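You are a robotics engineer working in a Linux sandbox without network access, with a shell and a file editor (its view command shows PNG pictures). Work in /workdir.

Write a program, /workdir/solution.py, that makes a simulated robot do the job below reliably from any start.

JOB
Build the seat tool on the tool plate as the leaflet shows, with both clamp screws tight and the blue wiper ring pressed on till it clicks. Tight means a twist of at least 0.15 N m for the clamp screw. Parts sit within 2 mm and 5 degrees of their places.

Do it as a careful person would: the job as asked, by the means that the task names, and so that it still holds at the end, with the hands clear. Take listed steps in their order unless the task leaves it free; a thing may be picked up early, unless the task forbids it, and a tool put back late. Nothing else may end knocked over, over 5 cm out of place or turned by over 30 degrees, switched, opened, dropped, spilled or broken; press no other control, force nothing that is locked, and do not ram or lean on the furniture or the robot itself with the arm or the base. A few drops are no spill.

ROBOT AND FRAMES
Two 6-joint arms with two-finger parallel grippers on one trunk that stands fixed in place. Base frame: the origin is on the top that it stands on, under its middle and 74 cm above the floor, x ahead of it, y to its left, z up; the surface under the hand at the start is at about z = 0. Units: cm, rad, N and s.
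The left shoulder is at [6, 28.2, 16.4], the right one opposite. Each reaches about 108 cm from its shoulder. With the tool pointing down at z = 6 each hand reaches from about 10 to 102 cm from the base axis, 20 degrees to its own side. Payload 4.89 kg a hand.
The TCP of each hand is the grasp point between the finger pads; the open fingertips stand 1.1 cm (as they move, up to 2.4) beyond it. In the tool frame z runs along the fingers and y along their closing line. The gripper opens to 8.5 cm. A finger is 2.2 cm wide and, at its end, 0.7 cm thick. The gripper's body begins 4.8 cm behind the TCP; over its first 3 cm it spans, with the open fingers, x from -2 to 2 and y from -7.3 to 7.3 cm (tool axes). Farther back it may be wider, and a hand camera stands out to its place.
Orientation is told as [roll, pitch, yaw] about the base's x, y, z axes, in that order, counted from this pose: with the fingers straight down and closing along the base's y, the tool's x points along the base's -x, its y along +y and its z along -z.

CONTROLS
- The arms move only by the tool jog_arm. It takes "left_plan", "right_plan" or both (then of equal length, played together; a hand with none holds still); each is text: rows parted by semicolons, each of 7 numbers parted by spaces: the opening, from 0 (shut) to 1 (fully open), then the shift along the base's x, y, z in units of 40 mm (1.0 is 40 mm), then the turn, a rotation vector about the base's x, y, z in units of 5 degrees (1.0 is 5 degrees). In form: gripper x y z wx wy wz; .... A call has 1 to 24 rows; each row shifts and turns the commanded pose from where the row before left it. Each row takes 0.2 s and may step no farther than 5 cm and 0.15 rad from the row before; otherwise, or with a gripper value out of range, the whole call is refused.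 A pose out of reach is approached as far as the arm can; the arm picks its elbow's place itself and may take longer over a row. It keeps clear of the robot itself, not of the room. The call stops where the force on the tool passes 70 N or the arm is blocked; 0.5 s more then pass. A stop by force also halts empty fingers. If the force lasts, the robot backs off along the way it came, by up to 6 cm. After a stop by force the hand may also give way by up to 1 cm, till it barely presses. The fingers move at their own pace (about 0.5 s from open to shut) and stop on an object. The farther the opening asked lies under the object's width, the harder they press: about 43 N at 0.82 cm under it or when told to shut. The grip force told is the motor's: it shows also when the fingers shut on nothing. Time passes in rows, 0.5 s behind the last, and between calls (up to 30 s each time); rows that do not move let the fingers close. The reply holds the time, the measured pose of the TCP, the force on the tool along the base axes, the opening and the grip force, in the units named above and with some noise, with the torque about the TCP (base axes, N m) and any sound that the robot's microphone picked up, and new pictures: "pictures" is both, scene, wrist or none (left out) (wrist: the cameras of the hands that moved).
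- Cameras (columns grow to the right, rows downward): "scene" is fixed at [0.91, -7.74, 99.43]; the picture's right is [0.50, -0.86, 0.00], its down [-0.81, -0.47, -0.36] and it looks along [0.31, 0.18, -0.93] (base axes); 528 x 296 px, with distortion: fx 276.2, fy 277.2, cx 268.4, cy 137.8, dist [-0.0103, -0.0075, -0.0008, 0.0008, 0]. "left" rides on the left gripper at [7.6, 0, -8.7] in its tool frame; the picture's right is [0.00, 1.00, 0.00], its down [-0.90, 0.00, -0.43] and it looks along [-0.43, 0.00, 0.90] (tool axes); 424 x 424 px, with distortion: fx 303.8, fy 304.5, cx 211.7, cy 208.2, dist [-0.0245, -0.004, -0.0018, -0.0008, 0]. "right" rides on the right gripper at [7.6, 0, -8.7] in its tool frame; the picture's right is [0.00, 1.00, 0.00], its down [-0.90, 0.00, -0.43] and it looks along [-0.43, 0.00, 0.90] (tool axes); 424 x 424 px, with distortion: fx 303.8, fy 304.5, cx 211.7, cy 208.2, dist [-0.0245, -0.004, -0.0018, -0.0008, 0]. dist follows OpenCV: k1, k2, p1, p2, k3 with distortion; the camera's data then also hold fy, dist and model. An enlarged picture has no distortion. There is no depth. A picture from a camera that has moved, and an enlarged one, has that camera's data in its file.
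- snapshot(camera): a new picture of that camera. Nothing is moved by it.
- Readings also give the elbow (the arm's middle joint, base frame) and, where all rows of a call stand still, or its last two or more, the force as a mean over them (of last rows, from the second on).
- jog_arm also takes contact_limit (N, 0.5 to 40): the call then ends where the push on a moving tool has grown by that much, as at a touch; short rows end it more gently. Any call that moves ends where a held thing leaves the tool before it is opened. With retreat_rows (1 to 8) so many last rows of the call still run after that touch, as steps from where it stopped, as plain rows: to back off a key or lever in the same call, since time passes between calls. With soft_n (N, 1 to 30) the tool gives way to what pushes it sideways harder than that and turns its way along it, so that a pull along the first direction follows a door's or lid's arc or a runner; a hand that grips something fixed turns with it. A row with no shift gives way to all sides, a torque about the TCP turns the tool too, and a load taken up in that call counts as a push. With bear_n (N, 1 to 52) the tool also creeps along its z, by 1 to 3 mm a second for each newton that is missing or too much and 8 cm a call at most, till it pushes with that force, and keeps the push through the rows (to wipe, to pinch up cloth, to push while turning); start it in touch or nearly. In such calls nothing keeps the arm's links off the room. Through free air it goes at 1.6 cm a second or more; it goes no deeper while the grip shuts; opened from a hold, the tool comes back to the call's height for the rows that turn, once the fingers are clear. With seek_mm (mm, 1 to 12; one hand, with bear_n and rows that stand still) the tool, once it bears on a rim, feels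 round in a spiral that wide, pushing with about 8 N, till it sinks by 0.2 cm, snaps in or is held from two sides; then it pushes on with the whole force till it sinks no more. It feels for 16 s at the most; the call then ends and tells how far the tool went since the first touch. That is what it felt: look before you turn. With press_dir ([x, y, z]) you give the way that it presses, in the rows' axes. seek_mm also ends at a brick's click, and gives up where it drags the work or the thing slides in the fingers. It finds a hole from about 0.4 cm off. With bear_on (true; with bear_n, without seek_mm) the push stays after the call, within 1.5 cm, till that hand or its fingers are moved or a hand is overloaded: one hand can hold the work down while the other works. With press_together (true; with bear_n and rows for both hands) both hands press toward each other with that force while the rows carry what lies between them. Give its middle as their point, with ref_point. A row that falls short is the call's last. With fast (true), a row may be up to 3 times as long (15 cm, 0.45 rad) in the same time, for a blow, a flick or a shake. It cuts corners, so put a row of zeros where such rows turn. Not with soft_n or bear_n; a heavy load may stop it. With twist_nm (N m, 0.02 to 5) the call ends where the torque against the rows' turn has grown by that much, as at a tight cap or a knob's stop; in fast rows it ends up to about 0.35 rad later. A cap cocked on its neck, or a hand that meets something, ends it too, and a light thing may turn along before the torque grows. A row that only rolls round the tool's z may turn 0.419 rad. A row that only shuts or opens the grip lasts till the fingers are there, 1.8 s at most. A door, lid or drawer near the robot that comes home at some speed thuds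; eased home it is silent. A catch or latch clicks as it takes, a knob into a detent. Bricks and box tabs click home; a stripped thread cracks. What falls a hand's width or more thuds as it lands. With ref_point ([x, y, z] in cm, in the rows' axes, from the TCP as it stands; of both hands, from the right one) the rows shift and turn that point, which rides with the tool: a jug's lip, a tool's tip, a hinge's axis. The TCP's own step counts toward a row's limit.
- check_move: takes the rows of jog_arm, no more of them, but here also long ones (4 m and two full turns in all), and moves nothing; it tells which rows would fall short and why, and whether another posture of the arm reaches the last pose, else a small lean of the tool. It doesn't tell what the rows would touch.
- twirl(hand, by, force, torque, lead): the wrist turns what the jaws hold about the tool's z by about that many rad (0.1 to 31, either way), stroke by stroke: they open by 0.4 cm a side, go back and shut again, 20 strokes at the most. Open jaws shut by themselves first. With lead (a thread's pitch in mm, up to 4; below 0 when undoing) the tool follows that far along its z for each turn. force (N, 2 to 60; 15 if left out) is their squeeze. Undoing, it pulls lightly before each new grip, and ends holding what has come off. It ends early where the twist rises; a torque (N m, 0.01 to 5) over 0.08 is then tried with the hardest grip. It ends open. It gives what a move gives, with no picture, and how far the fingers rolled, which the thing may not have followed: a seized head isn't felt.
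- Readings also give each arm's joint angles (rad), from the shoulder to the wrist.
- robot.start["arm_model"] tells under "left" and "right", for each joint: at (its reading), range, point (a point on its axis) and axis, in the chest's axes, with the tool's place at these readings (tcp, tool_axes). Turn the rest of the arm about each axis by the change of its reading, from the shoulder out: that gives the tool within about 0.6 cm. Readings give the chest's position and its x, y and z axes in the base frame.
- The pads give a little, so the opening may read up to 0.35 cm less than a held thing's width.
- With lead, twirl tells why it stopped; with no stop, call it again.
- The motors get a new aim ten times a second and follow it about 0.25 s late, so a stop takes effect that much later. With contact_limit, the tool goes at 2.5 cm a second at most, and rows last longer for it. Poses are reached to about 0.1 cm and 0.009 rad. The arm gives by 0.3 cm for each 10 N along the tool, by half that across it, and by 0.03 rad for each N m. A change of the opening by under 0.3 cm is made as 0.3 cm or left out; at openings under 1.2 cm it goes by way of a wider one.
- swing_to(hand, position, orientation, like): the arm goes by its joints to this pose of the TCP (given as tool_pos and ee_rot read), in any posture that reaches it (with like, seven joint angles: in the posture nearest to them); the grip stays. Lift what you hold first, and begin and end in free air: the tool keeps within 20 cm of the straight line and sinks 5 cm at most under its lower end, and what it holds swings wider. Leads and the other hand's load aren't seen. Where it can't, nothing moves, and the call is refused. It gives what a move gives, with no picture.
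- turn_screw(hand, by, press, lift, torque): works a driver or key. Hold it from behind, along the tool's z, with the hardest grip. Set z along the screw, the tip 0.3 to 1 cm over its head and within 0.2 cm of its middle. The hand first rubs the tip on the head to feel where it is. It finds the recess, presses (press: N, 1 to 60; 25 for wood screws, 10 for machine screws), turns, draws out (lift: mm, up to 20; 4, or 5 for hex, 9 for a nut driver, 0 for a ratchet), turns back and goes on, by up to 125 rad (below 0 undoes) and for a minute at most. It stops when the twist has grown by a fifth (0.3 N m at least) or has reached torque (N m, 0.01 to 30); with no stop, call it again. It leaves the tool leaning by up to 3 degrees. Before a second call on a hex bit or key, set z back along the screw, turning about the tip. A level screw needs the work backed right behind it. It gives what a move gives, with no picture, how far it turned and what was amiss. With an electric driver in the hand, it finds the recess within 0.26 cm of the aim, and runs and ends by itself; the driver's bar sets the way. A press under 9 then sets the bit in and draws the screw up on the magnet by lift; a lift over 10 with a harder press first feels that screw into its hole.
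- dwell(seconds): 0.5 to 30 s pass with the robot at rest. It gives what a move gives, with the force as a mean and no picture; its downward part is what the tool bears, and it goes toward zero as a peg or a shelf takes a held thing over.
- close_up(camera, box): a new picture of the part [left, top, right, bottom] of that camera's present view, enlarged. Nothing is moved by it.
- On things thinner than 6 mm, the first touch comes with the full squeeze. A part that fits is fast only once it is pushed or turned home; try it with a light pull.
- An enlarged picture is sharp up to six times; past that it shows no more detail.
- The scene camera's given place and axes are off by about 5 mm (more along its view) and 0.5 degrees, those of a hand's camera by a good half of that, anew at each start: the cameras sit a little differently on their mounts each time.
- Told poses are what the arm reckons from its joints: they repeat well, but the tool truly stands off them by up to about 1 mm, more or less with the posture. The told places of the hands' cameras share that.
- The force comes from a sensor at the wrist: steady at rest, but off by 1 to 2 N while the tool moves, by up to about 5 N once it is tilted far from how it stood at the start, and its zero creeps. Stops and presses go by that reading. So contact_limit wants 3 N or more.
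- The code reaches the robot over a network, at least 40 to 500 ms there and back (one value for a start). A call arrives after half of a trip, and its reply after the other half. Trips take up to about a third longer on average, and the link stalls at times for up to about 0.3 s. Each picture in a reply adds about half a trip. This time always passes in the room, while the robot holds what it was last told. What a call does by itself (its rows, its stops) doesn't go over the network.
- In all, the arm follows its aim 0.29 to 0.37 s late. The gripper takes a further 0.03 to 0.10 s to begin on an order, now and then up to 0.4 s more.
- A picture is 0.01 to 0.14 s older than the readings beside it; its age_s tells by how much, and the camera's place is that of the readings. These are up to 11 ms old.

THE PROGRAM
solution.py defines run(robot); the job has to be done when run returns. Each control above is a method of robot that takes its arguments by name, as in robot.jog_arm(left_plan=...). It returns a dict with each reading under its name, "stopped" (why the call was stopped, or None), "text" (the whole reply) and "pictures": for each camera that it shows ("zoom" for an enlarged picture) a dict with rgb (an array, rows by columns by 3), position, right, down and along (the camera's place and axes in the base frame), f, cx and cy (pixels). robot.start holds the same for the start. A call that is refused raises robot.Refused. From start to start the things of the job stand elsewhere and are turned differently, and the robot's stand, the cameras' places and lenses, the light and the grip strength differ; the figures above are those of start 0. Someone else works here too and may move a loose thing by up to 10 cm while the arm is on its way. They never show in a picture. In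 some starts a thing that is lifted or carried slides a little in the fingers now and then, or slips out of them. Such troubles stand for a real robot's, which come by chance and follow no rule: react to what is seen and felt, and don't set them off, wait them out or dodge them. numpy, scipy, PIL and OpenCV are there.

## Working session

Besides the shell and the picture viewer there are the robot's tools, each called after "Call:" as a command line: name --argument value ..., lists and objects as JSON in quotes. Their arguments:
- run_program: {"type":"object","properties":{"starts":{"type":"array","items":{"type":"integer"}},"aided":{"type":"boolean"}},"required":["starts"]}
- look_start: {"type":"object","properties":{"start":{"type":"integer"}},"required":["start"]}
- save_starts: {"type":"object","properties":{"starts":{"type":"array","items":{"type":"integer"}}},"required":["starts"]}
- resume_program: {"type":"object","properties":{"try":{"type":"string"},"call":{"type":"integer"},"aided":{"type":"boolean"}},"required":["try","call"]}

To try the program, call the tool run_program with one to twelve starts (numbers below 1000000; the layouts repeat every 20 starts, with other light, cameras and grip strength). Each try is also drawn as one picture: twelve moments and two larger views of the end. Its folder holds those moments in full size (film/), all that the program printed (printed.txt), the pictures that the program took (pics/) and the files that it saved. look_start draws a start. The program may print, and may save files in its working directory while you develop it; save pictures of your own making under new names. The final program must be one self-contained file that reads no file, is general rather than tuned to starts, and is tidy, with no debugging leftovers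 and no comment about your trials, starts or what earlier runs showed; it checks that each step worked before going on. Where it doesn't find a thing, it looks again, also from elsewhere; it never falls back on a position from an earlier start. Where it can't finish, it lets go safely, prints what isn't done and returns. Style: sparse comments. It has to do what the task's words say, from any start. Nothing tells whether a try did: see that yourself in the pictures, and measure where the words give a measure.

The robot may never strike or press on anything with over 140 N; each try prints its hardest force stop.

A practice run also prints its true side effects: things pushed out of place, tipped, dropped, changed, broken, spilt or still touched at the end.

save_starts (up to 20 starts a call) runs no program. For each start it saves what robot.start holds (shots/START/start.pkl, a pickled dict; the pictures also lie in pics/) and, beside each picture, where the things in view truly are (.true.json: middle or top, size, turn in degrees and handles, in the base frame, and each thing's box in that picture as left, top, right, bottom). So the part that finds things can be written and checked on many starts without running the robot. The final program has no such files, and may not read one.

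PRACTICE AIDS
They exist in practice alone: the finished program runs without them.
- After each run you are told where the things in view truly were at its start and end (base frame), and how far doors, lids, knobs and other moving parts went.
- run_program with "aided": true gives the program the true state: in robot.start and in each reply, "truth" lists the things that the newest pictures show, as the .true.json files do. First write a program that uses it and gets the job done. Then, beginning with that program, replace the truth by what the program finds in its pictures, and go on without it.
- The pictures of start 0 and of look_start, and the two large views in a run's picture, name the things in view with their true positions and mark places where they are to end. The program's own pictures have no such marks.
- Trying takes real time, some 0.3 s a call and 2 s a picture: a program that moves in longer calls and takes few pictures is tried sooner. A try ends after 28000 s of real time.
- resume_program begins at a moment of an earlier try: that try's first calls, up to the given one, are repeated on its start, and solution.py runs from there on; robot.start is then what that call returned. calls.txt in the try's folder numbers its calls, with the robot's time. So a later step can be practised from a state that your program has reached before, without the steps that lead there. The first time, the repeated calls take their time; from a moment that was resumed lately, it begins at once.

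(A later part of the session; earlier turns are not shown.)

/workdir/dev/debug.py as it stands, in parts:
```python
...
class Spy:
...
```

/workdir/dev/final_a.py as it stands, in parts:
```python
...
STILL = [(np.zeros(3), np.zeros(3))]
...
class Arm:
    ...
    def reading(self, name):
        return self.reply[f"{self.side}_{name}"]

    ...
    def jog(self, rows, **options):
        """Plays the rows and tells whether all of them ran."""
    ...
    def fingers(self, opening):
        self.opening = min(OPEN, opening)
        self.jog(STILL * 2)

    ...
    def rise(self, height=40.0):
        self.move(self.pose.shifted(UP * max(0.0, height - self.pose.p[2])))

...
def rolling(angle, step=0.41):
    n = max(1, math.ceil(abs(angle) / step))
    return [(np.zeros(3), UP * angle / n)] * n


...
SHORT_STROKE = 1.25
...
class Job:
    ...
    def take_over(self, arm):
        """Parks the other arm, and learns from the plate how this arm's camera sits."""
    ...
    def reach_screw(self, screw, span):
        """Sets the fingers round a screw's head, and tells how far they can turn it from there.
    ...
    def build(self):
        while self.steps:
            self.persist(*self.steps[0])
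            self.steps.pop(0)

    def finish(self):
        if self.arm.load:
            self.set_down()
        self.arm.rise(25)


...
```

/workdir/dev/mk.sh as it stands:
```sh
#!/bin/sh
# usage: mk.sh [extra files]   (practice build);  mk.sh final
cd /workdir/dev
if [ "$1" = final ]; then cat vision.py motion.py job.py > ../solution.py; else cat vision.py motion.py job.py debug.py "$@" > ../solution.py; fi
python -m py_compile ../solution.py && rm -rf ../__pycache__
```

Call:
run_program --starts '[100,101,102,103,104,105,106,107,108,109,110,111]'

```text
start 100: the simulator could not run this start; take another

start 101: the program ran to its end; ended at 755 s after 467 calls; force stops 0; side effects: none; picture: runs/034_start101/film.png
truly, at the start (base frame, cm): tool plate middle [17.5, 8.2, 1.4], turned 169.0 degrees; bronze guide bush middle [28.3, 22.8, 3.0], turned -87.0 degrees; oval clamp middle [20.9, 30.4, 1.8], turned -87.0 degrees; seat mandrel middle [27.8, -10.5, 4.4], turned -78.0 degrees; brass setting ring middle [22.8, -19.7, 1.6], turned -78.0 degrees; blue wiper ring middle [21.2, -11.9, 1.0], turned -78.0 degrees; seat tool leaflet middle [51.8, -5.8, 13.3], turned -79.0 degrees; yellow hex key middle [28.2, 32.5, 6.2], turned -87.0 degrees; mandrel tray middle [25.3, -15.1, 1.0], turned -78.0 degrees
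truly, at the end (base frame, cm): tool plate middle [17.5, 8.0, 1.4], turned 169.0 degrees; oval clamp middle [17.5, 8.0, 3.8], turned -13.0 degrees; seat mandrel middle [17.5, 8.0, 4.5], turned -83.0 degrees; pilot pin middle [17.5, 8.0, 9.5], turned -83.0 degrees; brass setting ring middle [17.5, 8.1, 8.0], turned -83.0 degrees; clamp screw middle [21.3, 7.3, 3.6], turned 46.0 degrees; clamp screw middle [13.7, 8.8, 3.6], turned 137.0 degrees; blue wiper ring middle [17.5, 8.0, 5.7], turned -106.0 degrees; bush tray middle [24.4, 27.8, 2.4], turned -87.0 degrees; mandrel tray middle [25.3, -15.1, 1.0], turned -78.0 degrees; seat tool leaflet middle [51.8, -5.8, 13.3], turned -79.0 degrees
The seat tool is built.

start 102: the program ran to its end; ended at 694 s after 508 calls; force stops 0; side effects: none; picture: runs/034_start102/film.png
truly, at the start (base frame, cm): tool plate middle [29.6, -3.7, 1.4], turned -10.0 degrees; bronze guide bush middle [33.5, 10.9, 3.0], turned -88.0 degrees; oval clamp middle [26.3, 18.7, 1.8], turned -88.0 degrees; seat mandrel middle [33.3, -21.9, 4.4], turned -90.0 degrees; pilot pin middle [33.2, -29.9, 3.6], turned -90.0 degrees; brass setting ring middle [26.4, -29.9, 1.6], turned -90.0 degrees; blue wiper ring middle [26.5, -21.9, 1.0], turned -90.0 degrees; seat tool leaflet middle [58.6, -4.1, 13.3], turned -78.0 degrees; yellow hex key middle [33.6, 20.5, 6.2], turned -88.0 degrees; bush tray middle [29.8, 16.0, 2.4], turned -88.0 degrees
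truly, at the end (base frame, cm): tool plate middle [29.6, -3.7, 1.4], turned -10.0 degrees; oval clamp middle [29.6, -3.8, 3.8], turned -11.0 degrees; seat mandrel middle [29.6, -3.7, 4.5], turned -94.0 degrees; pilot pin middle [29.6, -3.7, 9.5], turned -95.0 degrees; brass setting ring middle [29.6, -3.7, 8.0], turned -94.0 degrees; clamp screw middle [33.4, -4.4, 3.6], turned -94.0 degrees; clamp screw middle [25.8, -3.1, 3.6], turned 97.0 degrees; blue wiper ring middle [29.6, -3.7, 5.7], turned -108.0 degrees; bush tray middle [29.8, 16.0, 2.4], turned -88.0 degrees; mandrel tray middle [29.9, -25.9, 1.0], turned -90.0 degrees; seat tool leaflet middle [58.6, -4.1, 13.3], turned -78.0 degrees
The seat tool is built.

start 103: the program ran to its end; ended at 717 s after 474 calls; force stops 0; side effects: none; picture: runs/034_start103/film.png
truly, at the start (base frame, cm): tool plate middle [22.2, 3.0, 1.4], turned -31.0 degrees; bronze guide bush middle [28.3, 25.4, 3.0], turned -88.0 degrees; oval clamp middle [21.0, 33.1, 1.8], turned -88.0 degrees; seat mandrel middle [28.3, -13.3, 4.4], turned -82.0 degrees; pilot pin middle [29.4, -21.3, 3.6], turned -82.0 degrees; brass setting ring middle [22.7, -22.2, 1.6], turned -82.0 degrees; blue wiper ring middle [21.6, -14.2, 1.0], turned -82.0 degrees; yellow hex key middle [28.4, 35.0, 6.2], turned -88.0 degrees; seat tool leaflet middle [51.6, 15.5, 13.3], turned -92.0 degrees; bush tray middle [24.5, 30.4, 2.4], turned -88.0 degrees; mandrel tray middle [25.5, -17.8, 1.0], turned -82.0 degrees
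truly, at the end (base frame, cm): tool plate middle [22.1, 3.0, 1.4], turned -31.0 degrees; oval clamp middle [22.1, 3.0, 3.8], turned -33.0 degrees; seat mandrel middle [22.1, 3.0, 4.5], turned -85.0 degrees; pilot pin middle [22.1, 3.0, 9.5], turned -83.0 degrees; brass setting ring middle [22.1, 3.0, 8.0], turned -85.0 degrees; clamp screw middle [25.4, 1.0, 3.6], turned 27.0 degrees; clamp screw middle [18.8, 5.0, 3.6], turned -72.0 degrees; blue wiper ring middle [22.1, 3.0, 5.7], turned -114.0 degrees; mandrel tray middle [25.5, -17.7, 1.0], turned -82.0 degrees; seat tool leaflet middle [51.6, 15.5, 13.3], turned -92.0 degrees; yellow hex key middle [28.4, 35.0, 6.2], turned -88.0 degrees; bush tray middle [24.5, 30.5, 2.4], turned -88.0 degrees
The seat tool is built.

start 104: the program ran to its end; ended at 811 s after 512 calls; force stops 0; side effects: none; picture: runs/034_start104/film.png
truly, at the start (base frame, cm): tool plate middle [25.4, -8.4, 1.4], turned -169.0 degrees; bronze guide bush middle [28.6, 10.8, 3.0], turned -90.0 degrees; oval clamp middle [21.6, 18.8, 1.8], turned -90.0 degrees; seat mandrel middle [29.2, -23.8, 4.4], turned -93.0 degrees; pilot pin middle [28.8, -31.8, 3.6], turned -93.0 degrees; brass setting ring middle [22.0, -31.4, 1.6], turned -93.0 degrees; blue wiper ring middle [22.4, -23.5, 1.0], turned -93.0 degrees; seat tool leaflet middle [51.9, -0.2, 13.3], turned -95.0 degrees; yellow hex key middle [29.0, 20.4, 6.2], turned -90.0 degrees; bush tray middle [25.0, 16.0, 2.4], turned -90.0 degrees; mandrel tray middle [25.6, -27.6, 1.0], turned -93.0 degrees
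truly, at the end (base frame, cm): tool plate middle [25.3, -8.4, 1.4], turned -169.0 degrees; oval clamp middle [25.3, -8.4, 3.8], turned -171.0 degrees; seat mandrel middle [25.4, -8.4, 4.5], turned -104.0 degrees; pilot pin middle [25.4, -8.4, 9.5], turned -101.0 degrees; brass setting ring middle [25.4, -8.4, 8.0], turned -86.0 degrees; clamp screw middle [29.2, -7.7, 3.6], turned 120.0 degrees; clamp screw middle [21.5, -9.2, 3.6], turned 150.0 degrees; blue wiper ring middle [25.3, -8.4, 5.7], turned 176.0 degrees; mandrel tray middle [25.6, -27.6, 1.0], turned -93.0 degrees; seat tool leaflet middle [51.9, -0.2, 13.3], turned -95.0 degrees; yellow hex key middle [29.0, 20.4, 6.2], turned -90.0 degrees; bush tray middle [25.0, 16.0, 2.4], turned -90.0 degrees
The seat tool is built.

start 105: the program ran to its end; ended at 815 s after 464 calls; force stops 0; side effects: none; picture: runs/034_start105/film.png
truly, at the start (base frame, cm): tool plate middle [31.4, 1.1, 1.4], turned 88.0 degrees; bronze guide bush middle [33.6, 15.8, 3.0], turned -90.0 degrees; oval clamp middle [26.6, 23.8, 1.8], turned -90.0 degrees; seat mandrel middle [34.3, -19.7, 4.4], turned -111.0 degrees; pilot pin middle [31.3, -27.1, 3.6], turned -111.0 degrees; brass setting ring middle [25.0, -24.6, 1.6], turned -111.0 degrees; clamp screw middle [28.8, 15.8, 2.0], turned -90.0 degrees; clamp screw middle [25.2, 15.8, 2.0], turned -90.0 degrees; blue wiper ring middle [27.9, -17.2, 1.0], turned -111.0 degrees; seat tool leaflet middle [58.0, -10.6, 13.3], turned -88.0 degrees; yellow hex key middle [34.0, 25.4, 6.2], turned -90.0 degrees; mandrel tray middle [29.6, -22.1, 1.0], turned -111.0 degrees; bush tray middle [30.0, 21.0, 2.4], turned -90.0 degrees
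truly, at the end (base frame, cm): tool plate middle [31.4, 1.0, 1.4], turned 88.0 degrees; bronze guide bush middle [31.4, 1.0, 3.3], turned -48.0 degrees; oval clamp middle [31.3, 1.0, 3.8], turned -92.0 degrees; seat mandrel middle [31.4, 1.0, 4.5], turned -106.0 degrees; pilot pin middle [31.4, 1.0, 9.5], turned -111.0 degrees; brass setting ring middle [31.4, 1.0, 8.0], turned -130.0 degrees; clamp screw middle [31.5, 4.9, 3.6], turned -179.0 degrees; clamp screw middle [31.2, -2.9, 3.6], turned -108.0 degrees; blue wiper ring middle [31.4, 1.0, 5.7], turned -138.0 degrees; yellow hex key middle [34.0, 25.4, 6.2], turned -90.0 degrees; bush tray middle [30.0, 21.0, 2.4], turned -90.0 degrees; seat tool leaflet middle [58.0, -10.6, 13.3], turned -88.0 degrees; mandrel tray middle [29.6, -22.2, 1.0], turned -111.0 degrees
The seat tool is built.

start 106: the program ran to its end; ended at 680 s after 472 calls; force stops 0; side effects: none; picture: runs/034_start106/film.png
truly, at the start (base frame, cm): tool plate middle [27.2, 3.1, 1.4], turned -34.0 degrees; bronze guide bush middle [33.1, 25.1, 3.0], turned -83.0 degrees; oval clamp middle [25.2, 32.1, 1.8], turned -83.0 degrees; seat mandrel middle [33.7, -13.9, 4.4], turned -90.0 degrees; pilot pin middle [33.8, -21.9, 3.6], turned -90.0 degrees; brass setting ring middle [27.0, -22.0, 1.6], turned -90.0 degrees; blue wiper ring middle [26.9, -14.0, 1.0], turned -90.0 degrees; seat tool leaflet middle [54.0, 6.6, 13.3], turned -100.0 degrees; yellow hex key middle [32.3, 34.6, 6.2], turned -83.0 degrees; mandrel tray middle [30.3, -18.0, 1.0], turned -90.0 degrees
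truly, at the end (base frame, cm): tool plate middle [27.1, 3.1, 1.4], turned -33.0 degrees; oval clamp middle [27.1, 3.1, 3.8], turned -35.0 degrees; seat mandrel middle [27.1, 3.1, 4.5], turned -94.0 degrees; pilot pin middle [27.1, 3.1, 9.5], turned -101.0 degrees; brass setting ring middle [27.2, 3.1, 8.0], turned -94.0 degrees; clamp screw middle [30.4, 0.9, 3.6], turned 30.0 degrees; clamp screw middle [23.9, 5.2, 3.6], turned -85.0 degrees; blue wiper ring middle [27.1, 3.1, 5.7], turned -139.0 degrees; seat tool leaflet middle [54.0, 6.6, 13.3], turned -100.0 degrees; mandrel tray middle [30.3, -17.9, 1.0], turned -90.0 degrees; yellow hex key middle [32.3, 34.6, 6.2], turned -83.0 degrees; bush tray middle [28.9, 29.8, 2.4], turned -83.0 degrees
The seat tool is built.

start 107: the program ran to its end; ended at 796 s after 479 calls; force stops 0; side effects: none; picture: runs/034_start107/film.png
truly, at the start (base frame, cm): tool plate middle [31.7, -9.2, 1.4], turned -11.0 degrees; bronze guide bush middle [33.6, 5.8, 3.0], turned -90.0 degrees; oval clamp middle [26.6, 13.8, 1.8], turned -90.0 degrees; seat mandrel middle [32.7, -26.4, 4.4], turned -84.0 degrees; blue wiper ring middle [26.0, -27.1, 1.0], turned -84.0 degrees; yellow hex key middle [34.0, 15.4, 6.2], turned -90.0 degrees; seat tool leaflet middle [57.8, -13.8, 13.3], turned -89.0 degrees; bush tray middle [30.0, 11.0, 2.4], turned -90.0 degrees
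truly, at the end (base frame, cm): tool plate middle [31.7, -9.3, 1.4], turned -10.0 degrees; oval clamp middle [31.7, -9.3, 3.8], turned -12.0 degrees; seat mandrel middle [31.7, -9.3, 4.5], turned -88.0 degrees; pilot pin middle [31.7, -9.3, 9.5], turned -88.0 degrees; brass setting ring middle [31.7, -9.2, 8.0], turned -89.0 degrees; clamp screw middle [35.5, -10.0, 3.6], turned 56.0 degrees; clamp screw middle [27.8, -8.6, 3.6], turned 109.0 degrees; blue wiper ring middle [31.7, -9.3, 5.7], turned -102.0 degrees; yellow hex key middle [34.0, 15.4, 6.2], turned -90.0 degrees; seat tool leaflet middle [57.8, -13.8, 13.3], turned -89.0 degrees; mandrel tray middle [29.7, -30.7, 1.0], turned -84.0 degrees; bush tray middle [30.0, 11.0, 2.4], turned -90.0 degrees
The seat tool is built.

start 108: the program ran to its end; ended at 642 s after 459 calls; force stops 0; side effects: none; picture: runs/034_start108/film.png
truly, at the start (base frame, cm): tool plate middle [28.1, -7.0, 1.4], turned -121.0 degrees; bronze guide bush middle [32.5, 9.1, 3.0], turned -91.0 degrees; oval clamp middle [25.6, 17.2, 1.8], turned -91.0 degrees; seat mandrel middle [34.7, -23.9, 4.4], turned -89.0 degrees; pilot pin middle [34.9, -31.9, 3.6], turned -89.0 degrees; brass setting ring middle [28.1, -32.1, 1.6], turned -89.0 degrees; blue wiper ring middle [27.9, -24.1, 1.0], turned -89.0 degrees; seat tool leaflet middle [56.1, 2.9, 13.3], turned -78.0 degrees; mandrel tray middle [31.4, -28.0, 1.0], turned -89.0 degrees; yellow hex key middle [33.0, 18.7, 6.2], turned -91.0 degrees; bush tray middle [28.9, 14.4, 2.4], turned -91.0 degrees
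truly, at the end (base frame, cm): tool plate middle [28.1, -7.1, 1.4], turned -121.0 degrees; oval clamp middle [28.1, -7.1, 3.8], turned -123.0 degrees; seat mandrel middle [28.1, -7.0, 4.5], turned -91.0 degrees; pilot pin middle [28.0, -7.0, 9.5], turned -91.0 degrees; brass setting ring middle [28.1, -7.0, 8.0], turned -91.0 degrees; clamp screw middle [26.0, -10.4, 3.6], turned -141.0 degrees; blue wiper ring middle [28.1, -7.0, 5.7], turned -147.0 degrees; yellow hex key middle [33.0, 18.7, 6.2], turned -91.0 degrees; mandrel tray middle [31.4, -28.0, 1.0], turned -89.0 degrees; bush tray middle [28.9, 14.4, 2.4], turned -91.0 degrees; seat tool leaflet middle [56.1, 2.9, 13.3], turned -78.0 degrees
The seat tool is built.

start 109: the program ran to its end; ended at 907 s after 496 calls; force stops 0; side effects: none; picture: runs/034_start109/film.png
truly, at the start (base frame, cm): tool plate middle [31.9, -11.0, 1.4], turned 77.0 degrees; bronze guide bush middle [28.6, 5.8, 3.0], turned -90.0 degrees; oval clamp middle [21.6, 13.8, 1.8], turned -90.0 degrees; seat mandrel middle [28.3, -28.9, 4.4], turned -96.0 degrees; blue wiper ring middle [21.6, -28.2, 1.0], turned -96.0 degrees; seat tool leaflet middle [50.6, -12.6, 13.3], turned -90.0 degrees; yellow hex key middle [29.0, 15.4, 6.2], turned -90.0 degrees; bush tray middle [25.0, 11.0, 2.4], turned -90.0 degrees; mandrel tray middle [24.6, -32.5, 1.0], turned -96.0 degrees
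truly, at the end (base frame, cm): tool plate middle [31.9, -11.0, 1.4], turned 77.0 degrees; oval clamp middle [31.9, -11.0, 3.8], turned -105.0 degrees; seat mandrel middle [31.8, -11.0, 4.5], turned -92.0 degrees; pilot pin middle [31.8, -11.0, 9.5], turned -91.0 degrees; brass setting ring middle [31.8, -11.0, 8.0], turned -35.0 degrees; clamp screw middle [32.8, -7.2, 3.6], turned -37.0 degrees; clamp screw middle [31.0, -14.8, 3.6], turned -164.0 degrees; blue wiper ring middle [31.9, -11.0, 5.7], turned -126.0 degrees; seat tool leaflet middle [50.6, -12.6, 13.3], turned -90.0 degrees; yellow hex key middle [29.0, 15.4, 6.2], turned -90.0 degrees; mandrel tray middle [24.6, -32.5, 1.0], turned -96.0 degrees; bush tray middle [25.0, 11.0, 2.4], turned -90.0 degrees
The seat tool is built.

start 110: the program ran to its end; ended at 661 s after 470 calls; force stops 0; side effects: none; picture: runs/034_start110/film.png
truly, at the start (base frame, cm): tool plate middle [26.2, 0.1, 1.4], turned 44.0 degrees; bronze guide bush middle [28.1, 16.3, 3.0], turned -88.0 degrees; oval clamp middle [20.8, 24.0, 1.8], turned -88.0 degrees; seat mandrel middle [30.2, -17.0, 4.4], turned -93.0 degrees; pilot pin middle [29.8, -25.0, 3.6], turned -93.0 degrees; brass setting ring middle [23.0, -24.6, 1.6], turned -93.0 degrees; blue wiper ring middle [23.4, -16.6, 1.0], turned -93.0 degrees; seat tool leaflet middle [48.7, -8.8, 13.3], turned -85.0 degrees; yellow hex key middle [28.2, 25.9, 6.2], turned -88.0 degrees; mandrel tray middle [26.6, -20.8, 1.0], turned -93.0 degrees
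truly, at the end (base frame, cm): tool plate middle [26.2, 0.1, 1.4], turned 44.0 degrees; oval clamp middle [26.2, 0.1, 3.8], turned -137.0 degrees; seat mandrel middle [26.2, 0.1, 4.5], turned -100.0 degrees; pilot pin middle [26.2, 0.1, 9.5], turned -98.0 degrees; brass setting ring middle [26.2, 0.1, 8.0], turned -87.0 degrees; clamp screw middle [29.0, 2.8, 3.6], turned -91.0 degrees; clamp screw middle [23.4, -2.6, 3.6], turned 138.0 degrees; blue wiper ring middle [26.2, 0.1, 5.7], turned -166.0 degrees; seat tool leaflet middle [48.7, -8.8, 13.3], turned -85.0 degrees; yellow hex key middle [28.2, 25.9, 6.2], turned -88.0 degrees; mandrel tray middle [26.6, -20.8, 1.0], turned -93.0 degrees; bush tray middle [24.3, 21.4, 2.4], turned -88.0 degrees
The seat tool is built.

start 111: the program ran to its end; ended at 760 s after 467 calls; force stops 0; side effects: none; picture: runs/034_start111/film.png
truly, at the start (base frame, cm): tool plate middle [26.0, 3.9, 1.4], turned -7.0 degrees; bronze guide bush middle [32.7, 24.6, 3.0], turned -120.0 degrees; oval clamp middle [30.5, 35.0, 1.8], turned -120.0 degrees; seat mandrel middle [33.7, -11.7, 4.4], turned -101.0 degrees; pilot pin middle [32.2, -19.6, 3.6], turned -101.0 degrees; brass setting ring middle [25.5, -18.4, 1.6], turned -101.0 degrees; blue wiper ring middle [27.0, -10.5, 1.0], turned -101.0 degrees; seat tool leaflet middle [58.5, -1.0, 13.3], turned -97.0 degrees; yellow hex key middle [37.8, 32.7, 6.2], turned -120.0 degrees; mandrel tray middle [29.6, -15.1, 1.0], turned -101.0 degrees; bush tray middle [32.1, 30.9, 2.4], turned -120.0 degrees
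truly, at the end (base frame, cm): tool plate middle [26.0, 3.9, 1.4], turned -7.0 degrees; oval clamp middle [26.0, 3.8, 3.8], turned -9.0 degrees; seat mandrel middle [26.0, 3.8, 4.5], turned -101.0 degrees; pilot pin middle [26.0, 3.9, 9.5], turned -101.0 degrees; brass setting ring middle [26.0, 3.9, 8.0], turned -90.0 degrees; clamp screw middle [29.9, 3.4, 3.6], turned 113.0 degrees; clamp screw middle [22.1, 4.3, 3.6], turned -138.0 degrees; blue wiper ring middle [26.0, 3.9, 5.7], turned -102.0 degrees; mandrel tray middle [29.6, -15.1, 1.0], turned -101.0 degrees; seat tool leaflet middle [58.5, -1.0, 13.3], turned -97.0 degrees; bush tray middle [32.1, 30.9, 2.4], turned -120.0 degrees
The seat tool is built.
```

View /workdir/runs/034_start109/film.png

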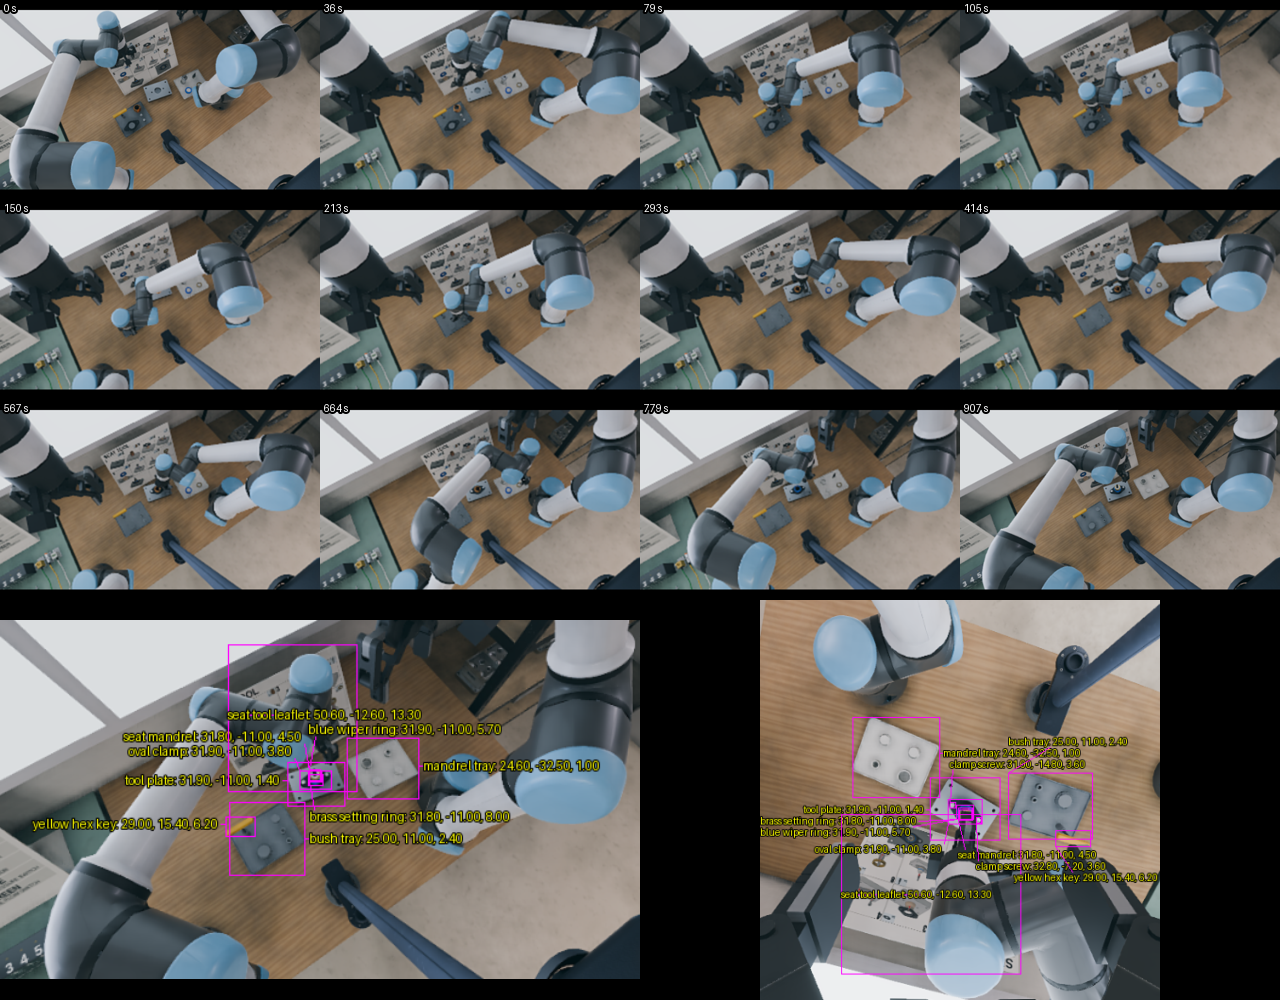

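```bash
cd /workdir; ls runs | grep 034; ls runs/034_start100 runs/034_start109 2>&1 | head -20; tail -3 runs/034_start109/calls.txt; tail -3 runs/034_start101/calls.txt; grep -l -i "snap" runs/034*/* 2>/dev/null | head -3
```

```text
034_start101
034_start102
034_start103
034_start104
034_start105
034_start106
034_start107
034_start108
034_start109
034_start110
034_start111
ls: cannot access 'runs/034_start100': No such file or directory
runs/034_start109:
calls.txt
film
film.png
pics
printed.txt
solution.py
494 903.7 s jog_arm
495 904.2 s close_up
496 906.9 s jog_arm
465 752.6 s jog_arm
466 752.9 s close_up
467 755.3 s jog_arm
runs/034_start101/solution.py
runs/034_start102/solution.py
runs/034_start103/solution.py
```

```bash
cd /workdir; cat > dev/f3.py <<'E'
# after the build: load each screw in small steps and log twist against its true angle
def run(robot):
    spy=Spy(robot); job=Job(spy); job.build(); job.finish(); job.take_over(job.right); arm=job.arm
    for screw in job.screws:
        point,back,span=job.reach_screw(screw,SHORT_STROKE)
        def yaw():
            return min((np.linalg.norm(np.array(t['centre'])[:2]-point[:2]),t['yaw']) for t in spy.truth if 'screw' in t['name'])[1]
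        for sign in (-1,1):
            z=arm.reading('moment')[2]; y0=yaw(); arm.fingers(0); out=[]
            for k in range(14):
                arm.jog(rolling(sign*.02)+STILL*2); m=arm.reading('moment')[2]-z; out.append('%.2f/%g'%(m,yaw()-y0))
                if abs(m)>.21: break
            print(screw.name,'tighten' if sign<0 else 'undo',' '.join(out))
            arm.fingers(1.65); arm.jog(rolling(-sign*.02*(k+1))+STILL)
        arm.rise(16)
E
dev/mk.sh f3.py
```

```text
(no output)
```

Call:
run_program --starts '[15,16,18]' --aided true

```text
start 15: the program ran to its end; ended at 1031 s after 577 calls; force stops 0; side effects: none; picture: runs/035_start15/film.png
truly, at the start (base frame, cm): tool plate middle [23.7, 0.7, 1.4], turned 148.0 degrees; bronze guide bush middle [23.6, 15.8, 3.0], turned -90.0 degrees; oval clamp middle [16.6, 23.8, 1.8], turned -90.0 degrees; seat mandrel middle [23.0, -18.0, 4.4], turned -92.0 degrees; pilot pin middle [22.6, -26.0, 3.6], turned -92.0 degrees; brass setting ring middle [15.8, -25.7, 1.6], turned -92.0 degrees; blue wiper ring middle [16.2, -17.7, 1.0], turned -92.0 degrees; seat tool leaflet middle [49.2, -0.5, 13.3], turned -95.0 degrees; yellow hex key middle [24.0, 25.4, 6.2], turned -90.0 degrees; mandrel tray middle [19.4, -21.8, 1.0], turned -92.0 degrees; bush tray middle [20.0, 21.0, 2.4], turned -90.0 degrees
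truly, at the end (base frame, cm): tool plate middle [23.7, 0.5, 1.4], turned 149.0 degrees; bronze guide bush middle [23.7, 0.5, 3.3], turned -55.0 degrees; oval clamp middle [23.7, 0.5, 3.8], turned -32.0 degrees; seat mandrel middle [23.7, 0.5, 4.5], turned -95.0 degrees; pilot pin middle [23.7, 0.5, 9.5], turned -95.0 degrees; brass setting ring middle [23.7, 0.6, 8.0], turned -95.0 degrees; clamp screw middle [27.0, -1.5, 3.6], turned 22.0 degrees; clamp screw middle [20.3, 2.6, 3.6], turned -49.0 degrees; blue wiper ring middle [23.7, 0.5, 5.7], turned -114.0 degrees; yellow hex key middle [24.0, 25.4, 6.2], turned -90.0 degrees; bush tray middle [20.0, 21.0, 2.4], turned -90.0 degrees; mandrel tray middle [19.4, -21.8, 1.0], turned -92.0 degrees; seat tool leaflet middle [49.2, -0.5, 13.3], turned -95.0 degrees
first clamp screw tighten 0.08/0 0.11/-1 0.09/-1 0.07/-1 0.10/-1 0.09/-1 0.07/-1 0.06/-1 0.06/-1 0.05/-1 0.04/-1 0.03/-1 0.03/-1 0.02/-1
first clamp screw undo -0.03/0 -0.03/0 -0.04/0 -0.02/0 -0.01/0 0.01/0 0.01/0 0.01/0 0.03/0 0.04/0 0.05/0 0.06/0 0.06/0 0.09/0
second clamp screw tighten 0.05/0 0.10/0 0.12/0 0.15/-1 0.18/-1 0.19/-1 0.19/-2 0.23/-2
second clamp screw undo -0.09/0 -0.10/1 -0.10/2 -0.12/3 -0.15/4 -0.15/5 -0.12/7 -0.11/8 -0.09/9 -0.11/10 -0.08/12 -0.08/13 -0.07/14 -0.07/15

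start 16: the program ran to its end; ended at 1072 s after 564 calls; force stops 0; side effects: none; picture: runs/035_start16/film.png
truly, at the start (base frame, cm): tool plate middle [27.6, 4.5, 1.4], turned -49.0 degrees; bronze guide bush middle [28.2, 23.2, 3.0], turned -109.0 degrees; oval clamp middle [24.2, 33.0, 1.8], turned -109.0 degrees; seat mandrel middle [29.0, -12.6, 4.4], turned -93.0 degrees; pilot pin middle [28.5, -20.6, 3.6], turned -93.0 degrees; brass setting ring middle [21.8, -20.2, 1.6], turned -93.0 degrees; blue wiper ring middle [22.2, -12.2, 1.0], turned -93.0 degrees; yellow hex key middle [31.7, 32.1, 6.2], turned -109.0 degrees; seat tool leaflet middle [51.5, 10.3, 13.3], turned -86.0 degrees; bush tray middle [26.5, 29.2, 2.4], turned -109.0 degrees; mandrel tray middle [25.4, -16.4, 1.0], turned -93.0 degrees
truly, at the end (base frame, cm): tool plate middle [27.5, 4.4, 1.4], turned -49.0 degrees; bronze guide bush middle [27.6, 4.4, 3.3], turned -139.0 degrees; oval clamp middle [27.5, 4.4, 3.8], turned -50.0 degrees; seat mandrel middle [27.6, 4.4, 4.5], turned -91.0 degrees; pilot pin middle [27.6, 4.5, 9.5], turned -91.0 degrees; brass setting ring middle [27.6, 4.4, 8.0], turned -79.0 degrees; clamp screw middle [30.1, 1.5, 3.6], turned -126.0 degrees; clamp screw middle [25.0, 7.4, 3.6], turned -65.0 degrees; blue wiper ring middle [27.6, 4.4, 5.7], turned -139.0 degrees; yellow hex key middle [31.7, 32.1, 6.2], turned -109.0 degrees; seat tool leaflet middle [51.5, 10.3, 13.3], turned -86.0 degrees; bush tray middle [26.5, 29.2, 2.4], turned -109.0 degrees; mandrel tray middle [25.4, -16.4, 1.0], turned -93.0 degrees
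first clamp screw tighten 0.09/0 0.12/0 0.18/-1 0.20/-1 0.21/-2 0.17/-3 0.19/-4 0.20/-5 0.27/-5
first clamp screw undo -0.18/2 -0.13/3 -0.17/4 -0.13/6 -0.09/7 -0.11/9 -0.09/10 -0.06/11 -0.08/12 -0.09/14 -0.07/15 -0.06/16 -0.07/18 -0.06/19
second clamp screw tighten -0.08/1 -0.09/2 -0.05/2 -0.01/2 0.04/2 0.12/2 0.11/2 0.12/1 0.23/1
second clamp screw undo -0.09/1 -0.10/2 -0.09/4 -0.11/5 -0.12/7 -0.12/8 -0.12/10 -0.11/12 -0.11/14 -0.10/15 -0.08/16 -0.07/18 -0.04/19 -0.07/21

start 18: the program ran to its end; ended at 873 s after 606 calls; force stops 0; side effects: none; picture: runs/035_start18/film.png
truly, at the start (base frame, cm): tool plate middle [29.3, 6.8, 1.4], turned 32.0 degrees; bronze guide bush middle [28.6, 25.8, 3.0], turned -90.0 degrees; oval clamp middle [21.6, 33.8, 1.8], turned -90.0 degrees; seat mandrel middle [28.5, -9.1, 4.4], turned -91.0 degrees; brass setting ring middle [21.6, -17.0, 1.6], turned -91.0 degrees; blue wiper ring middle [21.7, -9.0, 1.0], turned -91.0 degrees; seat tool leaflet middle [54.0, 1.7, 13.3], turned -82.0 degrees; yellow hex key middle [29.0, 35.4, 6.2], turned -90.0 degrees; mandrel tray middle [25.0, -13.0, 1.0], turned -91.0 degrees
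truly, at the end (base frame, cm): tool plate middle [29.3, 6.8, 1.4], turned 32.0 degrees; bronze guide bush middle [29.4, 6.8, 3.3], turned -47.0 degrees; oval clamp middle [29.3, 6.8, 3.8], turned -148.0 degrees; seat mandrel middle [29.4, 6.8, 4.5], turned -87.0 degrees; pilot pin middle [29.4, 6.8, 9.5], turned -88.0 degrees; brass setting ring middle [29.4, 6.7, 8.0], turned -87.0 degrees; clamp screw middle [32.6, 8.8, 3.6], turned -33.0 degrees; clamp screw middle [26.0, 4.7, 3.6], turned 135.0 degrees; blue wiper ring middle [29.4, 6.8, 5.7], turned -177.0 degrees; mandrel tray middle [25.1, -13.0, 1.0], turned -91.0 degrees; seat tool leaflet middle [54.0, 1.7, 13.3], turned -82.0 degrees; bush tray middle [25.0, 31.0, 2.4], turned -90.0 degrees; yellow hex key middle [29.0, 35.4, 6.2], turned -90.0 degrees
first clamp screw tighten 0.08/-1 0.10/-2 0.02/-3 0.02/-5 0.03/-6 0.16/-7 0.03/-8 0.01/-10 0.07/-11 0.05/-13 0.08/-14 0.10/-15 0.04/-17 0.07/-17
first clamp screw undo -0.06/2 -0.04/4 0.00/5 0.03/7 0.04/8 0.01/9 0.02/10 -0.01/12 -0.03/13 -0.04/14 0.01/15 -0.02/16 -0.04/17 0.03/18
second clamp screw tighten 0.15/0 0.17/0 0.13/0 0.12/0 0.11/0 0.15/0 0.11/0 0.12/0 0.07/0 0.11/0 0.09/0 0.08/0 0.09/0 0.08/0
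second clamp screw undo 0.05/0 0.06/0 0.05/0 0.06/0 0.11/0 0.08/0 0.15/0 0.11/0 0.05/0 -0.01/0 -0.02/0 -0.08/0 -0.12/0 -0.13/0
```

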